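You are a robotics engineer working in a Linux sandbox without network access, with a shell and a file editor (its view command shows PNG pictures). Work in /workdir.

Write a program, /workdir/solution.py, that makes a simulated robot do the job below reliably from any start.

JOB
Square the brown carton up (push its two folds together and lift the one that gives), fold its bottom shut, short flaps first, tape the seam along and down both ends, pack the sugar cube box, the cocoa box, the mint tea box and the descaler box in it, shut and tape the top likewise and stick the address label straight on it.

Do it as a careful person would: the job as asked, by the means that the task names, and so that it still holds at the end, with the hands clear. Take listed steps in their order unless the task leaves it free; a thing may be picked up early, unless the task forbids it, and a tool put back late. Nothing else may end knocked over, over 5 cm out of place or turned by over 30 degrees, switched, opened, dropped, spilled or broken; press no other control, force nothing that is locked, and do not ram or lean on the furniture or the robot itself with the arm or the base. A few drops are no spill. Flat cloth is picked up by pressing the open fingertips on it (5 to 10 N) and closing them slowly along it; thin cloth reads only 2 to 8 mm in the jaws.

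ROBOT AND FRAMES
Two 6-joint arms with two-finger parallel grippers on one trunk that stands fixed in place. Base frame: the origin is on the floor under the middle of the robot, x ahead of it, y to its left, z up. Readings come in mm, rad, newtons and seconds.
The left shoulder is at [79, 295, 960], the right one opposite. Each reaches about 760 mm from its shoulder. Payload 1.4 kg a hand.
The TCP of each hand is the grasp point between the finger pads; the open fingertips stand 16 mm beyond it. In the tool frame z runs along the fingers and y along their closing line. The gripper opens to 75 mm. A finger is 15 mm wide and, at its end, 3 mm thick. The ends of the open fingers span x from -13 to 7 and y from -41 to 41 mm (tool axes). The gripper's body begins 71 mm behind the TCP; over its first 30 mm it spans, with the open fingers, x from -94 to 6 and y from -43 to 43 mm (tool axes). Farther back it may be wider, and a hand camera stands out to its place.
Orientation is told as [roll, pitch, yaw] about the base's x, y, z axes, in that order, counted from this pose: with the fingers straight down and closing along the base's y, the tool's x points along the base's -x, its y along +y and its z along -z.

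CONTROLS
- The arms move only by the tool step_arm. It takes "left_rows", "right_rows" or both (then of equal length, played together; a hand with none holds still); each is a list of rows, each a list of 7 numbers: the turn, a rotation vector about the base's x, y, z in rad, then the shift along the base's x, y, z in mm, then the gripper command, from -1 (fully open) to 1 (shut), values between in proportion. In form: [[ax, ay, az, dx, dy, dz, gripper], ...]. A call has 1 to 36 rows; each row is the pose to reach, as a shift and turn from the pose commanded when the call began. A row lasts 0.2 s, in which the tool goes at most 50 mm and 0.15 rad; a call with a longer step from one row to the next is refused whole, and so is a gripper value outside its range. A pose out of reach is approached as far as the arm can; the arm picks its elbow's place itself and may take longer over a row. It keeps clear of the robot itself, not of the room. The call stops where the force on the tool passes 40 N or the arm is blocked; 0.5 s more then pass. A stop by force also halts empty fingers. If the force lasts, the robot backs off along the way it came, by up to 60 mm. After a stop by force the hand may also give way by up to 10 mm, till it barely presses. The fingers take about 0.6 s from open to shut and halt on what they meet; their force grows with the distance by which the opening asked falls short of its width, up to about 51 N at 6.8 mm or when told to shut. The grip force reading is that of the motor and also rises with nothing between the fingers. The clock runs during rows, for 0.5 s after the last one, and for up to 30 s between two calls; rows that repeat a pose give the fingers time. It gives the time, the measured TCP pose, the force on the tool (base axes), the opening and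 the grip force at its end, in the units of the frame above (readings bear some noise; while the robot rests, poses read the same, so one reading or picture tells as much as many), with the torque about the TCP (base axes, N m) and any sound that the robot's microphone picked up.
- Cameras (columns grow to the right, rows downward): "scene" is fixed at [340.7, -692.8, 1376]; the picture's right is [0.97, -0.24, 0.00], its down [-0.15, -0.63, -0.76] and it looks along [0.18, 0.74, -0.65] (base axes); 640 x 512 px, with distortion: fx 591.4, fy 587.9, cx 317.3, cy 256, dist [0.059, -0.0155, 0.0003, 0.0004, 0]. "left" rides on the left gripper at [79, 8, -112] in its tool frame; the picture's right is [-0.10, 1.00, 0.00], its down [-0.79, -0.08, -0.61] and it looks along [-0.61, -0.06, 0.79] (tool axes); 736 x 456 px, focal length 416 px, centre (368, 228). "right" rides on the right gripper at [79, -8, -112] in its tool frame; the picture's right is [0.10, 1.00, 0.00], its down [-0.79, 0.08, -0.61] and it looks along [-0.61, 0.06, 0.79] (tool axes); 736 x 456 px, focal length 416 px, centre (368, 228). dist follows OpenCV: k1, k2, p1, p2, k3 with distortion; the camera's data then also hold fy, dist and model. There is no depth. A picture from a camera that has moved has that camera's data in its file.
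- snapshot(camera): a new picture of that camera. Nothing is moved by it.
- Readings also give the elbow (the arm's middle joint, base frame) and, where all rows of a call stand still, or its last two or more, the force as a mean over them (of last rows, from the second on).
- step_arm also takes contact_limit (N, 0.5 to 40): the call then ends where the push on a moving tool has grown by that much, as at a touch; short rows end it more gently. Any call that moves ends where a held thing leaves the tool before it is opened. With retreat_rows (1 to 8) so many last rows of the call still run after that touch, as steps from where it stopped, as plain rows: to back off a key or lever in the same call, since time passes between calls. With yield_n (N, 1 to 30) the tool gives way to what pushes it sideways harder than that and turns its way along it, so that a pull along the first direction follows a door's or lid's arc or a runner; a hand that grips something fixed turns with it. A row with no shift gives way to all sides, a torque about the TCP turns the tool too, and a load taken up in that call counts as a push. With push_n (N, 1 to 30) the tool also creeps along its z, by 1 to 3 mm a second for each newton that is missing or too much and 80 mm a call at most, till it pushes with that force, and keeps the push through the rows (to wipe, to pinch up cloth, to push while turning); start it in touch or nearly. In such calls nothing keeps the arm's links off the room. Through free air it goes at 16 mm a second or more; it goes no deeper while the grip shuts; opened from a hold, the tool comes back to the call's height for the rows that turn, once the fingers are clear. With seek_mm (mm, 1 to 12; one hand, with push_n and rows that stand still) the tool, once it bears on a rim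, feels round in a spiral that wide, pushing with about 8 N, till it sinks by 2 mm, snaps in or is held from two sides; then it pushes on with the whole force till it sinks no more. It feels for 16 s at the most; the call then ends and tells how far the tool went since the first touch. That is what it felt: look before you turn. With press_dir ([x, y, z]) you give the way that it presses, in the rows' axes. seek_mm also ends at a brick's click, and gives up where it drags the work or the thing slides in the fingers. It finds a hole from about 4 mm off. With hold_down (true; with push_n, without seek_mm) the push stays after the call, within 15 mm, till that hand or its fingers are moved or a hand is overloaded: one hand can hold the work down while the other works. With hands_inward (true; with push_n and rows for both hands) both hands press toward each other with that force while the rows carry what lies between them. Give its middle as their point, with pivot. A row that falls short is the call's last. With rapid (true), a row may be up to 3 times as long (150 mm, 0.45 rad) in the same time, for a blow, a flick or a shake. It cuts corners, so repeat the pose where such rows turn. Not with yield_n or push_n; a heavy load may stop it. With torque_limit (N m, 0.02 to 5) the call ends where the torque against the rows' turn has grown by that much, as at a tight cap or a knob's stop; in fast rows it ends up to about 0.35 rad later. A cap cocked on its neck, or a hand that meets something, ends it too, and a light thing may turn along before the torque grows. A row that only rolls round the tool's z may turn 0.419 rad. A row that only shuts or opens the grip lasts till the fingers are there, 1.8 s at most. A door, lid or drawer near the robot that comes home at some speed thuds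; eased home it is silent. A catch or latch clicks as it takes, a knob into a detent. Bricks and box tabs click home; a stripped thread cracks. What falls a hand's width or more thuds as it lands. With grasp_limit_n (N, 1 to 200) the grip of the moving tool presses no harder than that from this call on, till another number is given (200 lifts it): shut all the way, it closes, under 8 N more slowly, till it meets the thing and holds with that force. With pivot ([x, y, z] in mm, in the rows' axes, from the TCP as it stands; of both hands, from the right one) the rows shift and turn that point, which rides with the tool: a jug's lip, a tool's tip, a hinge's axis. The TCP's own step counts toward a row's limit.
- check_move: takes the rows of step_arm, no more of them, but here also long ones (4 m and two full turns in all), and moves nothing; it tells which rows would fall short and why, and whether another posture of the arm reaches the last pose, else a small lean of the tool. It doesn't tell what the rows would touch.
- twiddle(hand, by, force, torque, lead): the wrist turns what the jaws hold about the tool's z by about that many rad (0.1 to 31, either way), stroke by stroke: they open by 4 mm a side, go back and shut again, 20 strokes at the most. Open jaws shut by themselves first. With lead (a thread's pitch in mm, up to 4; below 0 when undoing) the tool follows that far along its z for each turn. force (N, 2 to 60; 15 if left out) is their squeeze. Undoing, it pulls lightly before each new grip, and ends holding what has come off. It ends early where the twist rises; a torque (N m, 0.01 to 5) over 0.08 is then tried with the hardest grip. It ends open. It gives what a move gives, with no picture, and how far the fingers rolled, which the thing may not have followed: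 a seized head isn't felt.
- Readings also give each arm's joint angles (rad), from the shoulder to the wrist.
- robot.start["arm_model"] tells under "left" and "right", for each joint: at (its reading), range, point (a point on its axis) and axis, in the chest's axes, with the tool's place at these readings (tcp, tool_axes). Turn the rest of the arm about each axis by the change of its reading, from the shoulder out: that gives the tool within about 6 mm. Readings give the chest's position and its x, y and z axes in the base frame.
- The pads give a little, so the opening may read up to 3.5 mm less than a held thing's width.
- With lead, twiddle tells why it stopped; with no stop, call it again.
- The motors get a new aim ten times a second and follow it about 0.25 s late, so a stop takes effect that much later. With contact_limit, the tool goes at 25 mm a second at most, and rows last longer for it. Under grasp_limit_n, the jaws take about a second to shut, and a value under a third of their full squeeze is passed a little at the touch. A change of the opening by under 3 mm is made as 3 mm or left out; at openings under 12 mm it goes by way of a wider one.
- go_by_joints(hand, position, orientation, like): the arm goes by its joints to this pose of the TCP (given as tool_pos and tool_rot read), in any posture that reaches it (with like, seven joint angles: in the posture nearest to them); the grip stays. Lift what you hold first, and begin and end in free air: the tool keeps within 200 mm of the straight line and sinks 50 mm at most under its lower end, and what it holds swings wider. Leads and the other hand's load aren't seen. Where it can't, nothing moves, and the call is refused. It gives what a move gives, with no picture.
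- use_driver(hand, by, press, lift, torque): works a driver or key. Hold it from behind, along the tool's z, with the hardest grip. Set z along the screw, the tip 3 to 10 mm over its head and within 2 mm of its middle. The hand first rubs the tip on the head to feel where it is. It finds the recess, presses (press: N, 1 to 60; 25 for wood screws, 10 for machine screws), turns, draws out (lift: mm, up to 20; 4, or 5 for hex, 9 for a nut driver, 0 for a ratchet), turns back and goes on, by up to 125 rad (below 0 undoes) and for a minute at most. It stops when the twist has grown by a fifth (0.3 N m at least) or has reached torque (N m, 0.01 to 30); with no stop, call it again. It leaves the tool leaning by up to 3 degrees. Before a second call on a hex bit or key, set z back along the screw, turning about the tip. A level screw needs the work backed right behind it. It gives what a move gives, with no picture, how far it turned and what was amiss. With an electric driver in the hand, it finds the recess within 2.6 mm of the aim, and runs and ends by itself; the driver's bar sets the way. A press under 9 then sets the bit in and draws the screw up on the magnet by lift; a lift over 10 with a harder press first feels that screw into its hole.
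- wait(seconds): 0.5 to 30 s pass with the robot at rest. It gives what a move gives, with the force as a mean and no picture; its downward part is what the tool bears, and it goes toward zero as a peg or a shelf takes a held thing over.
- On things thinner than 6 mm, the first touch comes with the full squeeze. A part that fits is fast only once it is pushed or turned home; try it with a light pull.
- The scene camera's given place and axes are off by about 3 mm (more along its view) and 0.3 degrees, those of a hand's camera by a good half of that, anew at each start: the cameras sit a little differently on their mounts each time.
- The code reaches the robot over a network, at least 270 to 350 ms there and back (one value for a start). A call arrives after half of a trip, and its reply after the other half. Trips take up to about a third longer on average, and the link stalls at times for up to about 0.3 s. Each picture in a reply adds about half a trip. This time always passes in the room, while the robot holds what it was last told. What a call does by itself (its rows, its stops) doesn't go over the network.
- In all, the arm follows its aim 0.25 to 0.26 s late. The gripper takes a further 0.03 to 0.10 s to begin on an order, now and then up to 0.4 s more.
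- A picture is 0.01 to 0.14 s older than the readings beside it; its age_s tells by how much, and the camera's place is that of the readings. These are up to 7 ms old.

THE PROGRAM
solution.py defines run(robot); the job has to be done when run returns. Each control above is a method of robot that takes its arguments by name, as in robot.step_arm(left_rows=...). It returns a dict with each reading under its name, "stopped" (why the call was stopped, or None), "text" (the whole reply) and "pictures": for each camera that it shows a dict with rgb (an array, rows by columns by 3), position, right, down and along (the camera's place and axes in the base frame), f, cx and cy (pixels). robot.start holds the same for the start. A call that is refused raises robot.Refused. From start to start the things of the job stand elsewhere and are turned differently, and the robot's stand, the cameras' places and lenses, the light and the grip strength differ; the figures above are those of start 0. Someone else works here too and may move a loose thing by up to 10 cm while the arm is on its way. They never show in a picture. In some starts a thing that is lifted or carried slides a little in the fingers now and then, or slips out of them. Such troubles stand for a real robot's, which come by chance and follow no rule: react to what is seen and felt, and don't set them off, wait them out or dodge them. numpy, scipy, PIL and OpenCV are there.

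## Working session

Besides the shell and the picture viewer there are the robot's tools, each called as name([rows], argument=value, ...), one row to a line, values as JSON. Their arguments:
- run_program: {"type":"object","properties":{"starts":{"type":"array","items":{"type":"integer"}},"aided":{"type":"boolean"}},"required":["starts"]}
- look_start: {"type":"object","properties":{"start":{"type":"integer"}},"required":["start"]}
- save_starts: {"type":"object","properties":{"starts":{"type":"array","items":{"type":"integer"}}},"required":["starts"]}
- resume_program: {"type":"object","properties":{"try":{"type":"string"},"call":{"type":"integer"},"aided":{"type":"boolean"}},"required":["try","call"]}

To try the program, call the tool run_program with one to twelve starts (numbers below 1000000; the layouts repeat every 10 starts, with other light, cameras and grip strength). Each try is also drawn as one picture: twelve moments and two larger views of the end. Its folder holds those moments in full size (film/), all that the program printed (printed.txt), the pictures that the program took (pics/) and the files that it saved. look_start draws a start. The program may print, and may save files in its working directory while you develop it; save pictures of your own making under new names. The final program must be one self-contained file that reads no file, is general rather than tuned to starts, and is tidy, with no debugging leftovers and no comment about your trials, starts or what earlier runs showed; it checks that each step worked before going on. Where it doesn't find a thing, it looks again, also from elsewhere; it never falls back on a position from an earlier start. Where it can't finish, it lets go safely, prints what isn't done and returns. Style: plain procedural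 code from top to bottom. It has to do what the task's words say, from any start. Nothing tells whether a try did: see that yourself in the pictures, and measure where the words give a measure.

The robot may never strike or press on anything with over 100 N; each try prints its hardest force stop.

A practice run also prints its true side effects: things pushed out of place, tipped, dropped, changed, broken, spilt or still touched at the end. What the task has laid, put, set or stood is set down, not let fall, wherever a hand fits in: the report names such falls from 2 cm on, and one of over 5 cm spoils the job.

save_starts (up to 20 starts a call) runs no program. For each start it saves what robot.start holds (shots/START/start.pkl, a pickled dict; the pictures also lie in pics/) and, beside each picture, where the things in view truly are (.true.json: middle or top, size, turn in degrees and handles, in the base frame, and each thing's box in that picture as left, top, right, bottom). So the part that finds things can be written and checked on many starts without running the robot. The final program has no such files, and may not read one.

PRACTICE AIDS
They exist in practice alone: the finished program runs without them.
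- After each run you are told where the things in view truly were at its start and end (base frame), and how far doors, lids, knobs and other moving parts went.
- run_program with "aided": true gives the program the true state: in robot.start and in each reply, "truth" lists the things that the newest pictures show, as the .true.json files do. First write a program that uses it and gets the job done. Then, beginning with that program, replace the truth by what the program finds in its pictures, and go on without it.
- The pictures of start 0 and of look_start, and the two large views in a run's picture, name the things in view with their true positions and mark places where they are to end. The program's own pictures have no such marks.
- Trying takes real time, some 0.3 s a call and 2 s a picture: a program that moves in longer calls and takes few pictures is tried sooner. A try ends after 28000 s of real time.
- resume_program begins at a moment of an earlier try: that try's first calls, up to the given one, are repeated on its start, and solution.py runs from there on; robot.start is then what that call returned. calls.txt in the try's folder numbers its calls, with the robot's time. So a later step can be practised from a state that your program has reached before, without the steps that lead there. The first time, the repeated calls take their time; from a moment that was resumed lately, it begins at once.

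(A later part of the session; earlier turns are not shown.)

```bash
cd /workdir && cut -c1-230 runs/116_start44/dbg.txt; echo; cut -c1-230 runs/117_start45/dbg.txt | grep -v 'best of\|route'
```

```text
CASE 110_start44/st_1 1.763324958071067
== 2 open the carton 1s 10:25:59
  best of rated 0.28 @48 square_place.<locals>.ratings
  best of rated 1.00 @10 fold_lean.<locals>.ratings
  best of rated 1.00 @10 fold_lean.<locals>.ratings
  best of rated 1.00 @10 fold_lean.<locals>.ratings
  best of rated 1.00 @4 fold_lean.<locals>.ratings
  best of rated 1.00 @3 fold_lean.<locals>.ratings
  best of rated 1.00 @3 take_folds.<locals>.<lambda>
  best of rated 1.00 @3 fold_lean.<locals>.ratings
  best of rated 1.00 @4 fold_lean.<locals>.ratings
  best of rated 1.00 @3 fold_lean.<locals>.ratings
#63 t=123 L [400.9  69.6 853.4] e=[0.3 0.7 0.9] F=[-0.1 -0.5  0.4] w=0.0; 
#64 t=126 R [ 395.5 -324.9  853.3] e=[-1.5  1.   0.6] F=[-3.9  1.  -0.1] w=0.0; 
  carton ['scene'] [-0.4 -0.2] [0.2 0. ] seen 0.41 agree 0.90 doubt 0.4 cover 10871
  SEE carton [ 403. -130.  756.] 90 sk 2 [0 0 0 0 0 0 0 0] err [-1.7  1.2 -0.2] 0.2 true sk 2 [0 0 0 0 0 0 0 0] tilt 0
#66 t=128 L [401.5  68.8 778.9] e=[ 1.  -0.1  1.4] F=[-3.2  2.2  3.2] w=0.0; R [ 397.3 -325.7  775.8] e=[ 0.3  0.1 -0.9] F=[-1.4 -0.3  2.5] w=0.0; 
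#67 t=130 L [400.4  69.3 776.2] e=[-0.2  0.4 -1.3] F=[-0.7 -0.1  1.3] w=0.0; 
#68 t=132 L [400.6  68.5 763.1] e=[-0.1  0.5 15.7] F=[-2.1  4.5 11.5] w=0.0; R [ 397.2 -324.   765.8] e=[ 0.2  0.9 10.6] F=[-2.9 -1.5  9.1] w=0.0; 
  table 0.6843174943826558 11.833898564390475 0.0 0.25
#69 t=134 L [400.5  69.4 763.7] e=[ 4.4 -5.7 10.6] F=[ 6.5 -0.7  3.2] w=0.0; R [ 395.7 -323.3  772.2] e=[-1.5  1.7 -2.4] F=[ 0.4 -0.5 -1.8] w=0.0; 
#70 t=136 R [ 396.3 -324.6  774.7] e=[-0.7  0.2  0.1] F=[-0.4  1.4 -2.4] w=0.0; 
#71 t=138 L [400.6  61.7 764.8] e=[2.1 8.3 4.1] F=[-4.   5.4  2. ] w=0.0; R [ 391.7 -313.1  776.5] e=[-1.2 -9.5 -0.4] F=[ 3.1 -4.1 -1.6] w=0.0; 
  contact 2.0362731480174343
#72 t=140 L [400.6  63.9 763.5] e=[ 3.1 -1.7  7.2] F=[-1.6 -0.7  2.2] w=0.0; R [ 398.4 -326.7  774.5] e=[ 1.5 -0.9  2. ] F=[-2.2  2.2  1.3] w=0.0; 
#73 t=142 L [399.7  58.5 764.3] e=[1.1 5.1 3.6] F=[-1.7  3.5  0.9] w=0.0; R [ 395.7 -316.2  773.5] e=[  3.1 -12.9  -1.3] F=[ 2.7 -3.4 -1.5] w=0.0; 
  contact -0.9361543842945625
#74 t=145 L [401.1  61.8 763.9] e=[ 3.7 -3.8  7.6] F=[-1.7  0.4  2.6] w=0.0; R [ 400.4 -327.   777.5] e=[ 3.5 -1.2  4.1] F=[-1.1  1.7 -0.5] w=0.0; 
#75 t=147 L [399.7  58.6 764.3] e=[1.2 5.2 3.6] F=[-3.8  4.7  2.2] w=0.0; R [ 394.7 -315.7  776.4] e=[  2.  -12.3   0.6] F=[ 3.2 -4.6 -1. ] w=0.0; 
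  contact 1.8886079910603382
#76 t=150 L [401.1  61.8 763.9] e=[ 3.7 -3.8  7.6] F=[ 0.8 -0.1  1.8] w=0.0; R [ 397.5 -326.3  773.7] e=[ 0.5 -0.6  2.2] F=[-2.8  1.3  1.9] w=0.0; 
#77 t=152 L [399.5  58.7 764.3] e=[1.  5.3 3.6] F=[-3.5  3.7  1.1] w=0.0; R [ 394.1 -315.8  772.4] e=[  1.5 -12.3  -1.4] F=[ 1.1 -3.3 -0.8] w=0.0; 
  contact -1.98195044480914
#78 t=154 L [401.1  61.8 763.9] e=[ 3.7 -3.8  7.6] F=[ 0.1 -1.1  1.8] w=0.0; R [ 397.8 -327.4  775.7] e=[ 0.8 -1.6  2.1] F=[-0.8  0.8 -1.7] w=0.0; 
#79 t=157 L [400.8  58.  764.8] e=[ 1.6 16.7 -0.6] F=[-2.3  6.4  1.7] w=0.0; R [ 392.4 -315.1  776.3] e=[  4.3 -25.7  -2.5] F=[ 1.4 -8.3 -0.5] w=0.0; 
  folds 360.12419887829975
#80 t=159 L [399.5  54.2 765.5] e=[  3.   63.  -24.3] F=[-4.4 18.8  5.4] w=0.0; R [ 390.  -310.7  776. ] e=[ 24.1 -78.4 -22.3] F=[ -0.8 -17.6   2.3] w=0.0; 
  folds 351.67142809124374
#81 t=162 L [399.3  54.3 765.5] e=[  2.8  63.1 -24.3] F=[-3.3 19.1  5.8] w=0.0; R [ 391.8 -304.1  819. ] e=[ 27.3 -73.  -16.5] F=[ -1.2 -15.6   0.9] w=0.0; 
  folds 349.13527089787783
#82 t=164 L [400.   58.4 764. ] e=[ 0.7 20.3 -2.8] F=[1.1 3.6 4.9] w=0.0; R [ 394.9 -295.1  844.2] e=[  8.9 -32.4  -3.7] F=[-1.6 -6.5 -1.5] w=0.0; 
  folds 350.23963269213
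#83 t=166 L [411.8  46.8 765. ] e=[-13.5  34.5  -9.9] F=[-4.3  9.7  6.2] w=0.0; R [ 429.9 -291.1  862.9] e=[  6.5 -25.1  -1.8] F=[-4.4 -4.  -0.4] w=0.0; 
#84 t=168 L [444.4  18.  765.1] e=[-36.1  48.8 -11.6] F=[-8.8 14.  10.1] w=0.0; R [ 512.5 -299.3  880.1] e=[  7.2 -18.9   2.7] F=[-8.4 -1.  -1.5] w=0.0; 
#85 t=170 L [445.7  18.1 765.5] e=[-34.1  43.1  -7.6] F=[0.4 7.4 8.3] w=0.0; R [ 511.7 -275.7  896.6] e=[  9.4 -22.8   5.2] F=[ 7.7 -5.6  1.7] w=0.0; 
#86 t=172 L [444.8  18.2 764.8] e=[-34.9  42.3  -7.7] F=[-5.8  9.8  8.1] w=0.0; R [ 504.5 -239.5  912.1] e=[  7.2 -19.7  17.8] F=[ 6.5 -6.2  8.8] w=0.0; 
#87 t=175 L [445.6  19.7 764.5] e=[-30.3  21.3   4.8] F=[-4.1  7.8  8.6] w=0.0; R [ 523.6 -353.6  846.4] e=[ 1.1 -2.9  5.8] F=[-11.7   3.6  -0.3] w=0.0; 
#88 t=178 L [467.9  20.3 853.6] e=[-3.  -2.8 -5.3] F=[ 0.8 -1.2 -2.8] w=0.0; R [ 524.9 -363.2  917.4] e=[ 0.6 -0.5  4.8] F=[-8.4  1.9 -2.5] w=0.0; 
#89 t=183 L [ 237.   521.3 1005.2] e=[ 1.  -1.2 -2.1] F=[3.8 2.2 1.7] w=0.0; 
#90 t=187 R [ 166.9 -438.2 1002.7] e=[-0.9  1.3  1.7] F=[ 2.4 -0.4  2.6] w=0.0; 
  carton ['scene'] [-0.  0.] [-0.  0.] seen 0.86 agree 0.16 doubt 2.3 cover 66579
  carton ['scene'] [ 88.7 -38.4] [ 9.1 -8. ] seen 0.95 agree 0.99 doubt 0.3 cover 74247
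  carton ['scene'] [ 90.5 -38.4] [ 9.1 20.9] seen 0.80 agree 0.98 doubt 0.3 cover 70896
  carton ['scene'] [-11.3  16.2] [ 1.2 21. ] seen 0.80 agree 0.98 doubt 0.3 cover 70870
  SEE carton [ 493. -162.  783.] 99 sk 23 [0 0 0 0 0 0 0 0] err [-0.9  1.1 -0.4] 0.0 true sk 23 [0 0 0 0 0 0 0 0] tilt 0
SAVED 2 call 91
== END 10:26:40

CASE 110_start45/st_1 1.9280570412417712
== 2 open the carton 1s 10:26:52
  skid [ 527.9 -188.6] [ 527.9 -188.6] [106.2  82. ]
#63 t=123 L [474.5   1.4 850.1] e=[-2.6 -1.2 -0.9] F=[-2.4  1.2 -0.1] w=0.0; 
#64 t=127 R [ 589.7 -374.8  855.1] e=[5.2 1.  4. ] F=[-7.3  2.3 -1.8] w=0.0; 
  carton ['scene'] [ 0.2 -0.9] [0. 0.] seen 0.46 agree 0.98 doubt 0.5 cover 30257
  SEE carton [ 528. -189.  756.] 106 sk 2 [0 0 0 0 0 0 0 0] err [-1.   1.2 -0.3] 0.1 true sk 2 [0 0 0 0 0 0 0 0] tilt 0
#66 t=130 L [475.9   1.2 775.4] e=[-1.2 -1.5 -0.7] F=[-0.7 -0.1  1.9] w=0.0; R [ 588.5 -375.4  781.6] e=[4.1 0.5 6.5] F=[-6.3  2.5  3.6] w=0.0; 
#67 t=131 L [474.6   2.5 774.6] e=[-2.6 -0.1 -1.5] F=[-3.1  1.5  0.7] w=0.0; R [ 590.2 -374.2  779.5] e=[5.9 1.7 4.5] F=[ 5.  -1.1  3.7] w=0.0; 
#68 t=132 L [475.3   3.5 774.6] e=[-1.8  0.9 -1.5] F=[-2.9  0.3  1.2] w=0.0; R [ 589.7 -376.4  779.7] e=[ 5.4 -0.6  4.7] F=[2.5 0.7 5.6] w=0.0; 
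#69 t=133 L [478.8   2.4 778. ] e=[ 1.7 -0.2  1.9] F=[-4.3  1.5  0.9] w=0.0; R [ 589.9 -376.6  780.1] e=[ 5.6 -0.8  5.1] F=[ 4.6 -0.2  5.4] w=0.0; 
#70 t=136 L [481.3  -1.  759.8] e=[ 4.1 -2.7 11. ] F=[-3.6  2.1  4.9] w=0.0; R [ 591.2 -368.1  772.4] e=[ 7.2  7.  17. ] F=[2.8 1.5 8.4] w=0.0; 
  table -0.9565595915723772 15.549214326128915 0.30000000000000004 0.45
#71 t=138 L [480.9   0.1 759.7] e=[ 16.5 -12.2  17. ] F=[ 4.6 -2.9 -0.8] w=0.0; R [ 582.9 -369.9  774.8] e=[-1.6  5.1 -1.9] F=[-2.9  2.2 -0.4] w=0.0; 
#72 t=139 R [ 582.5 -370.1  774.2] e=[-2.   4.9 -2.6] F=[6.9 1.  1.6] w=0.0; 
#73 t=140 R [ 582.5 -373.9  774.7] e=[-1.9  1.  -2. ] F=[2.6 1.1 0.6] w=0.0; 
#74 t=141 R [ 582.4 -375.5  775.3] e=[-1.9 -0.7 -1.4] F=[0.1 1.  0.1] w=0.0; 
#75 t=144 L [481.8  -6.2 762. ] e=[6.7 7.8 4.5] F=[-2.4  3.8  3.8] w=0.0; R [ 575.2 -367.2  774.2] e=[  2.1 -19.1  -2.1] F=[-1.8 -1.   0.1] w=0.0; 
  contact -2.484810228780523
#76 t=146 L [481.4  -7.4 762.3] e=[ 2.8 22.5 -5.2] F=[-3.6  6.3  2. ] w=0.0; R [ 575.2 -365.9  774.5] e=[ 11.9 -37.4  -2.3] F=[ 7.2 -6.8  2.3] w=0.0; 
  folds 358.8740394991955
#77 t=151 L [554.  -12.9 762. ] e=[13.8 19.1  1.1] F=[-6.7  5.2  1.4] w=0.0; R [ 494.1 -377.6  769.3] e=[ -3.6 -29.2  -4.8] F=[ 2.1 -5.  -1.2] w=0.0; 
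#78 t=153 L [555.7  -8.9 760.6] e=[ 6.9 -1.2  8.9] F=[ 1.  -1.5  2.9] w=0.0; R [ 492.5 -381.8  768. ] e=[-8.5 -9.2 -5.7] F=[-1.9  1.4 -0.9] w=0.0; 
#79 t=155 L [555.2  16.  851.5] e=[ 2.7 -0.  -0.4] F=[ 0.9 -1.3 -3.3] w=0.0; R [ 486.7 -393.3  850.6] e=[-12.4  -5.7 -13.5] F=[-2.5  2.5 -2.2] w=0.0; 
#80 t=161 L [ 238.4  530.9 1003.1] e=[-0.3  3.2  3.3] F=[1.9 2.3 1.9] w=0.0; 
#81 t=164 R [ 224.6 -521.4  994.7] e=[-12.2   2.5 -11.1] F=[ 2.4 -2.4 -0.1] w=0.0; 
  carton ['scene'] [-4.1 -7.4] [1.1 0.1] seen 1.00 agree 1.00 doubt 0.3 cover 72218
  SEE carton [ 524. -196.  756.] 83 sk 2 [0 0 0 0 0 0 0 0] err [-1.3  1.9 -0.3] 0.1 true sk 2 [0 0 0 0 0 0 0 0] tilt 0
#83 t=170 L [531.9  -0.2 857.6] e=[ 2.6 -3.1  6.1] F=[-6.3  2.8 -0.2] w=0.0; 
#84 t=173 R [ 464.5 -391.2  841.9] e=[-11.7  -5.4  -7. ] F=[-0.2 -1.   2.8] w=0.0; 
  carton ['scene'] [ 0.2 -0.5] [-0.2 -0. ] seen 0.56 agree 0.97 doubt 0.5 cover 42689
  SEE carton [ 524. -196.  756.] 83 sk 2 [0 0 0 0 0 0 0 0] err [-1.2  1.4 -0.3] -0.1 true sk 2 [0 0 0 0 0 0 0 0] tilt 0
#86 t=176 L [534.7   0.5 781.9] e=[ 5.3 -2.4  5.4] F=[-6.4  2.2  1.7] w=0.0; R [ 463.2 -391.   766.8] e=[-12.9  -5.1  -6.1] F=[-0.2 -1.1  5.1] w=0.0; 
#87 t=177 L [528.8   1.9 775.2] e=[-0.8 -0.9 -1.5] F=[ 0.5 -0.6  1.1] w=0.0; R [ 467.3 -387.8  767.3] e=[-8.8 -1.6 -5.4] F=[-2.9  0.4  2.4] w=0.0; 
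#88 t=179 L [527.2   3.5 775.6] e=[-2.6  0.7 -1.2] F=[-0.2  0.4  1.3] w=0.0; R [ 477.2 -383.5  773. ] e=[1.3 2.9 0.5] F=[-4.1  1.1  1.9] w=0.0; 
#89 t=180 L [529.1   3.2 774.3] e=[-0.6  0.3 -2.3] F=[ 4.5 -2.   0.4] w=0.0; R [ 476.  -384.6  770.1] e=[ 0.1  1.7 -2.5] F=[-2.1  1.8  0.9] w=0.0; 
#90 t=182 L [528.8   2.1 758.9] e=[-0.7  0.1 10.4] F=[-5.6  3.3  5. ] w=0.0; R [ 479.1 -384.3  766.2] e=[ 3.2  1.1 10.9] F=[-6.  -1.2 11.5] w=0.0; 
  table -2.5895638715977523 16.59747940506147 0.2 0.7000000000000001
#91 t=184 L [528.    3.1 758. ] e=[ 6.2 -7.2 15.7] F=[-0.9 -0.2  4. ] w=0.0; R [ 474.5 -381.2  769.2] e=[-1.6  4.3 -6.1] F=[-0.5  0.5 -3.3] w=0.0; 
#92 t=186 R [ 479.6 -385.2  779.9] e=[3.6 0.1 4.9] F=[ 1.5 -1.9 -2.2] w=0.0; 
#93 t=187 R [ 477.7 -385.5  778.3] e=[ 1.8 -0.3  3.3] F=[-0.3  0.6  1. ] w=0.0; 
#94 t=188 R [ 475.6 -384.1  776.4] e=[-0.4  1.1  1.2] F=[-3.4  1.1  0.7] w=0.0; 
#95 t=190 L [526.8  -3.6 759.7] e=[ 9.1 11.7  8.7] F=[-7.2  6.6  4.1] w=0.0; R [ 473. -371.  775.] e=[ -0.8 -10.   -0.2] F=[ 0.8 -2.4  1.5] w=0.0; 
  contact -0.1726845451755068
#96 t=192 L [526.8  -3.9 759.7] e=[15.5 27.   5. ] F=[2.6 5.  4.6] w=0.0; R [ 472.8 -369.7  774.9] e=[  2.9 -26.2  -0.9] F=[-0.4 -6.   1.7] w=0.0; 
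  folds 358.525498701542
#97 t=194 L [524.1  -9.9 760.9] e=[ 47.2  84.1 -12. ] F=[-1.4 20.   6.6] w=0.0; R [ 471.3 -365.2  774.2] e=[ 25.6 -92.8 -10.6] F=[ -2.3 -16.3   2.6] w=0.0; 
  folds 347.45259352749184
#98 t=197 L [524.1  -9.9 760.9] e=[ 47.2  84.1 -12. ] F=[-1.1 20.7  5.3] w=0.0; R [ 469.4 -358.4  811.9] e=[ 30.2 -88.7  -6.4] F=[ -2.1 -16.7   0.1] w=0.0; 
  folds 344.78508746821313
#99 t=199 L [526.5  -2.9 759.5] e=[17.  32.2  3.9] F=[-7.4  8.7  2. ] w=0.0; R [ 473.8 -356.9  832.3] e=[  7.7 -42.6  -2.8] F=[ 1.8 -9.5 -2.2] w=0.0; 
  folds 355.2738610846817
#100 t=203 L [528.3   1.9 759.2] e=[ 4.7  1.3 11.5] F=[ 7.4 -4.1  1.6] w=0.0; R [ 477.9 -379.3  777.4] e=[ 1.1 -1.1  2.3] F=[-4.   1.9  2. ] w=0.0; 
#101 t=206 L [523.9  22.8 844.3] e=[-3.1 -1.5 -3.6] F=[ 6.  -3.2 -1.2] w=0.0; R [ 472.6 -392.8  860.8] e=[-2.5  0.4 -4.5] F=[ 1.2  0.4 -2.5] w=0.0; 
TROUBLE the carton stayed flat []
#102 t=207 L [521.4  22.4 838.9] e=[-2.4 -0.4 -5.5] F=[ 8.5 -2.8  0.3] w=0.0; R [ 472.1 -393.8  858.8] e=[-0.4 -1.  -1.8] F=[ 5.6 -1.9 -0.6] w=0.0; 
#103 t=209 L [514.   46.3 875.4] e=[-4.2  2.8 -8.4] F=[ 2.8 -1.4 -1.1] w=0.0; 
#104 t=210 R [ 442.6 -401.1  890. ] e=[ 0.3 -0.2 -3.1] F=[ 4.6 -0.7 -0.3] w=0.0; 
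#105 t=216 L [236.7 527.  995.7] e=[-2.  -0.7 -4.1] F=[2.  2.4 1.1] w=0.0; 
#106 t=219 R [ 236.3 -525.2 1005.1] e=[-0.1 -1.5 -0.6] F=[ 0.1  0.7 -1.8] w=0.0; 
  carton ['scene'] [1.7 6.5] [-0.7  0.1] seen 1.00 agree 1.00 doubt 0.3 cover 73031
  carton ['scene'] [ 31.9 -34.6] [ -7.7 -28.7] seen 1.00 agree 1.00 doubt 0.3 cover 73031
  carton ['scene'] [1.8 6.5] [ -0.7 -28.7] seen 1.00 agree 1.00 doubt 0.3 cover 73031
  SEE carton [ 525. -189.  756.] 82 sk 2 [0 0 0 0 0 0 0 0] err [-1.6  1.9  0.8] -0.0 true sk 2 [0 0 0 0 0 0 0 0] tilt 2
  locate descaler box ['scene'] [-0. -0. -0.] seen 1.00 agree 0.79 fill 0.99 doubt 0.7
  SEE descaler box [531. 266. 765.] -3 err [-2.8  1.7  0. ] -0.7
  locate mint tea box ['scene'] [-0.1 -0.1  0. ] seen 0.98 agree 0.96 fill 0.93 doubt 0.7
  SEE mint tea box [534. 159. 770.] -16 err [-3.5  2.3  0. ] -0.7
  locate cocoa box ['scene'] [-0.  0. -0.] seen 1.00 agree 0.75 fill 0.84 doubt 0.6
  SEE cocoa box [409. 260. 770.] -13 err [-3.2  0.8  0. ] -0.1
  locate sugar cube box ['scene'] [-0.1  0.   0. ] seen 1.00 agree 1.00 fill 0.96 doubt 0.6
  SEE sugar cube box [421. 156. 768.] 20 err [-1.6  3.9  0. ] 0.1
  locate label ['scene'] [0. 0. 0.] seen 1.00 agree 1.00 fill 0.97 doubt 0.6
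  SEE label [665. 185. 825.] 21 err [-2.2  4.   0. ] -0.0
#109 t=229 L [537.3  10.7 853.1] e=[4.3 1.4 1.9] F=[-4.5  1.9  0.2] w=0.0; 
#110 t=232 R [ 473.9 -382.2  852.3] e=[-2.3 -2.6  2.6] F=[ 0.3 -0.8  1.2] w=0.0; 
  carton ['scene'] [ 0.2 -0.8] [-0.1 -0. ] seen 0.56 agree 0.97 doubt 0.5 cover 42691
  SEE carton [ 526. -190.  756.] 82 sk 2 [0 0 0 0 0 0 0 0] err [-1.3  1.2 -0.4] -0.1 true sk 2 [0 0 0 0 0 0 0 0] tilt 0
#112 t=235 L [533.1  12.7 776.2] e=[ 0.   3.4 -0.1] F=[-3.1  1.7  2.6] w=0.0; R [ 474.8 -381.5  775.2] e=[-1.4 -1.8  1.5] F=[-0.1  0.7  3.5] w=0.0; 
#113 t=236 L [532.2  11.7 773.6] e=[-1.   2.5 -2.8] F=[-10.8   4.9   1.2] w=0.0; R [ 475.2 -379.4  772.7] e=[-0.9  0.3 -1. ] F=[-0.6 -0.3  2.3] w=0.0; 
#114 t=237 L [533.4  10.9 776. ] e=[ 0.2  1.7 -0.4] F=[-12.4   5.    1.3] w=0.0; 
#115 t=239 L [532.7   7.3 776.6] e=[-0.5 -1.9  0.2] F=[ 2.7 -1.2 -0.3] w=0.0; 
#116 t=241 L [530.7   8.  758.9] e=[-2.4 -0.3 10. ] F=[-4.1  2.7  6.7] w=0.0; R [ 475.7 -377.9  765.9] e=[-0.6  0.9 10.4] F=[-5.4 -0.2 11.2] w=0.0; 
  table -2.4890503420323142 16.08567798548976 0.25 0.6000000000000001
#117 t=243 L [530.3   8.7 759.1] e=[ 5.8 -8.1 17.2] F=[0.8 0.8 4. ] w=0.0; R [ 474.5 -375.8  769.8] e=[-1.9  3.1 -6.1] F=[-1.1 -0.4 -2.2] w=0.0; 
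#118 t=244 R [ 477.8 -379.6  777.2] e=[ 1.5 -1.   1.4] F=[ 2.2 -1.  -2. ] w=0.0; 
#119 t=246 R [ 479.  -378.6  777.8] e=[2.8 0.1 2.1] F=[ 2.9 -1.8 -2. ] w=0.0; 
#120 t=247 R [ 475.8 -378.2  776.3] e=[-0.5  0.4  0.5] F=[ 5.8 -2.7 -1.8] w=0.0; 
#121 t=249 L [529.9   1.8 759.9] e=[ 9.8 10.8  9.2] F=[-6.5  7.7  4.4] w=0.0; R [ 472.5 -364.2  774.6] e=[-2.1 -9.5 -1.9] F=[ 2.8 -3.1 -2.9] w=0.0; 
  contact -1.0959569112286438
#122 t=252 L [531.1   4.6 759.3] e=[ 4.6 -2.4 11.9] F=[0.3 1.1 3.2] w=0.0; R [ 473.7 -379.   776.4] e=[-2.5  0.7 -0.5] F=[-1.5  1.8 -1.2] w=0.0; 
#123 t=255 L [529.5  -1.  760. ] e=[9.5 7.9 9.4] F=[-4.4  6.1  3.8] w=0.0; R [ 470.5 -367.6  776.1] e=[ -4.1 -13.   -1.6] F=[ 3.1 -3.8 -2.5] w=0.0; 
  contact 0.27174045973305994
#124 t=256 L [528.6  -2.  759.5] e=[15.6 22.7  5.3] F=[-5.3  9.1  4.5] w=0.0; R [ 470.9 -365.7  775.6] e=[ -0.4 -28.4  -3.4] F=[-1.5 -6.  -1.3] w=0.0; 
  folds 357.240437585144
#125 t=258 L [526.7  -6.9 760.5] e=[ 50.6  80.7 -11.4] F=[-1.2 20.2  6.9] w=0.0; R [ 468.6 -361.3  775. ] e=[ 18.5 -93.8 -16. ] F=[ -4.2 -18.2   1.5] w=0.0; 
  folds 347.56646876538207
#126 t=261 L [526.4  -8.3 761.2] e=[ 50.3  79.3 -10.6] F=[-0.2 19.1  6.2] w=0.0; R [ 470.9 -354.5  817.6] e=[ 26.8 -89.3  -7.4] F=[ -3.1 -16.    0.1] w=0.0; 
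  folds 343.41829044839176
#127 t=264 L [528.4  -1.9 759.9] e=[17.4 26.8  4.8] F=[3.2 5.3 2.8] w=0.0; R [ 476.3 -348.2  838.5] e=[  7.9 -39.4   0.1] F=[-2.  -7.4 -1.4] w=0.0; 
  folds 348.52596230238845
#128 t=265 L [525.9  -1.4 761.5] e=[27.4 24.5 -4.8] F=[11.2  1.1 -1.3] w=0.0; R [ 481.7 -330.3  864.7] e=[ 10.8 -38.5   4.6] F=[-5.1 -6.3  2.1] w=0.0; 
#129 t=268 L [488.3  22.5 761.8] e=[20.9 22.2 -7.9] F=[ 6.7  2.1 -2.4] w=0.0; R [ 484.6 -287.7  887.4] e=[ 10.8 -33.5   7.2] F=[-3.6 -6.6  2.4] w=0.0; 
#130 t=269 L [487.6  23.5 760.6] e=[19.6 17.3 -5.9] F=[ 2.7  4.7 -0.9] w=0.0; R [ 485.  -252.6  907.3] e=[ 10.  -26.7  13.6] F=[ 2.  -6.1  6.9] w=0.0; 
#131 t=271 L [487.3  23.7 760.4] e=[19.1 16.5 -5.5] F=[ 4.1  2.9 -0.2] w=0.0; R [ 486.  -202.7  918.3] e=[ 10.8 -10.1  21.9] F=[ 1.7 -2.6  5.1] w=0.0; 
#132 t=274 L [487.3  25.2 760. ] e=[18.1 -5.   6.1] F=[ 0.6 -0.3  1.8] w=0.0; R [ 481.  -329.6  844.6] e=[ 2.1 -7.3  3.3] F=[0.4 0.5 2.2] w=0.0; 
#133 t=277 L [468.2  52.8 849.2] e=[-2.  -1.1 -5.4] F=[-3.5  0.2 -2.8] w=0.0; R [ 477.4 -342.1  931.9] e=[-1.8 -4.8  0.5] F=[-7.9  2.6 -2.8] w=0.0; 
#134 t=282 L [ 237.4  527.6 1002.6] e=[-1.4 -0.2  2.8] F=[-1.  -0.9 -3. ] w=0.0; 
#135 t=284 R [ 237.7 -525.6 1002. ] e=[ 1.4 -2.  -3.7] F=[ 3.9 -5.   2.8] w=0.0; 
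  carton ['scene'] [13.9 -8.6] [-2.2 -0.5] seen 1.00 agree 0.94 doubt 0.3 cover 90162
  carton ['scene'] [-18.   25.9] [ 5.4 -0.5] seen 1.00 agree 0.94 doubt 0.3 cover 90162
  carton ['scene'] [-17.   25.9] [ 5.4 28.3] seen 1.00 agree 0.94 doubt 0.3 cover 90162
  carton ['scene'] [13.5 -8.6] [-2.2 28.3] seen 1.00 agree 0.94 doubt 0.3 cover 90162
  SEE carton [ 509. -153.  791.] 88 sk 31 [0 0 0 0 0 0 0 0] err [-1.3  2.2 -0.7] 0.1 true sk 31 [0 0 0 0 0 0 0 0] tilt 0
SAVED 2 call 136
== END 10:28:23
```

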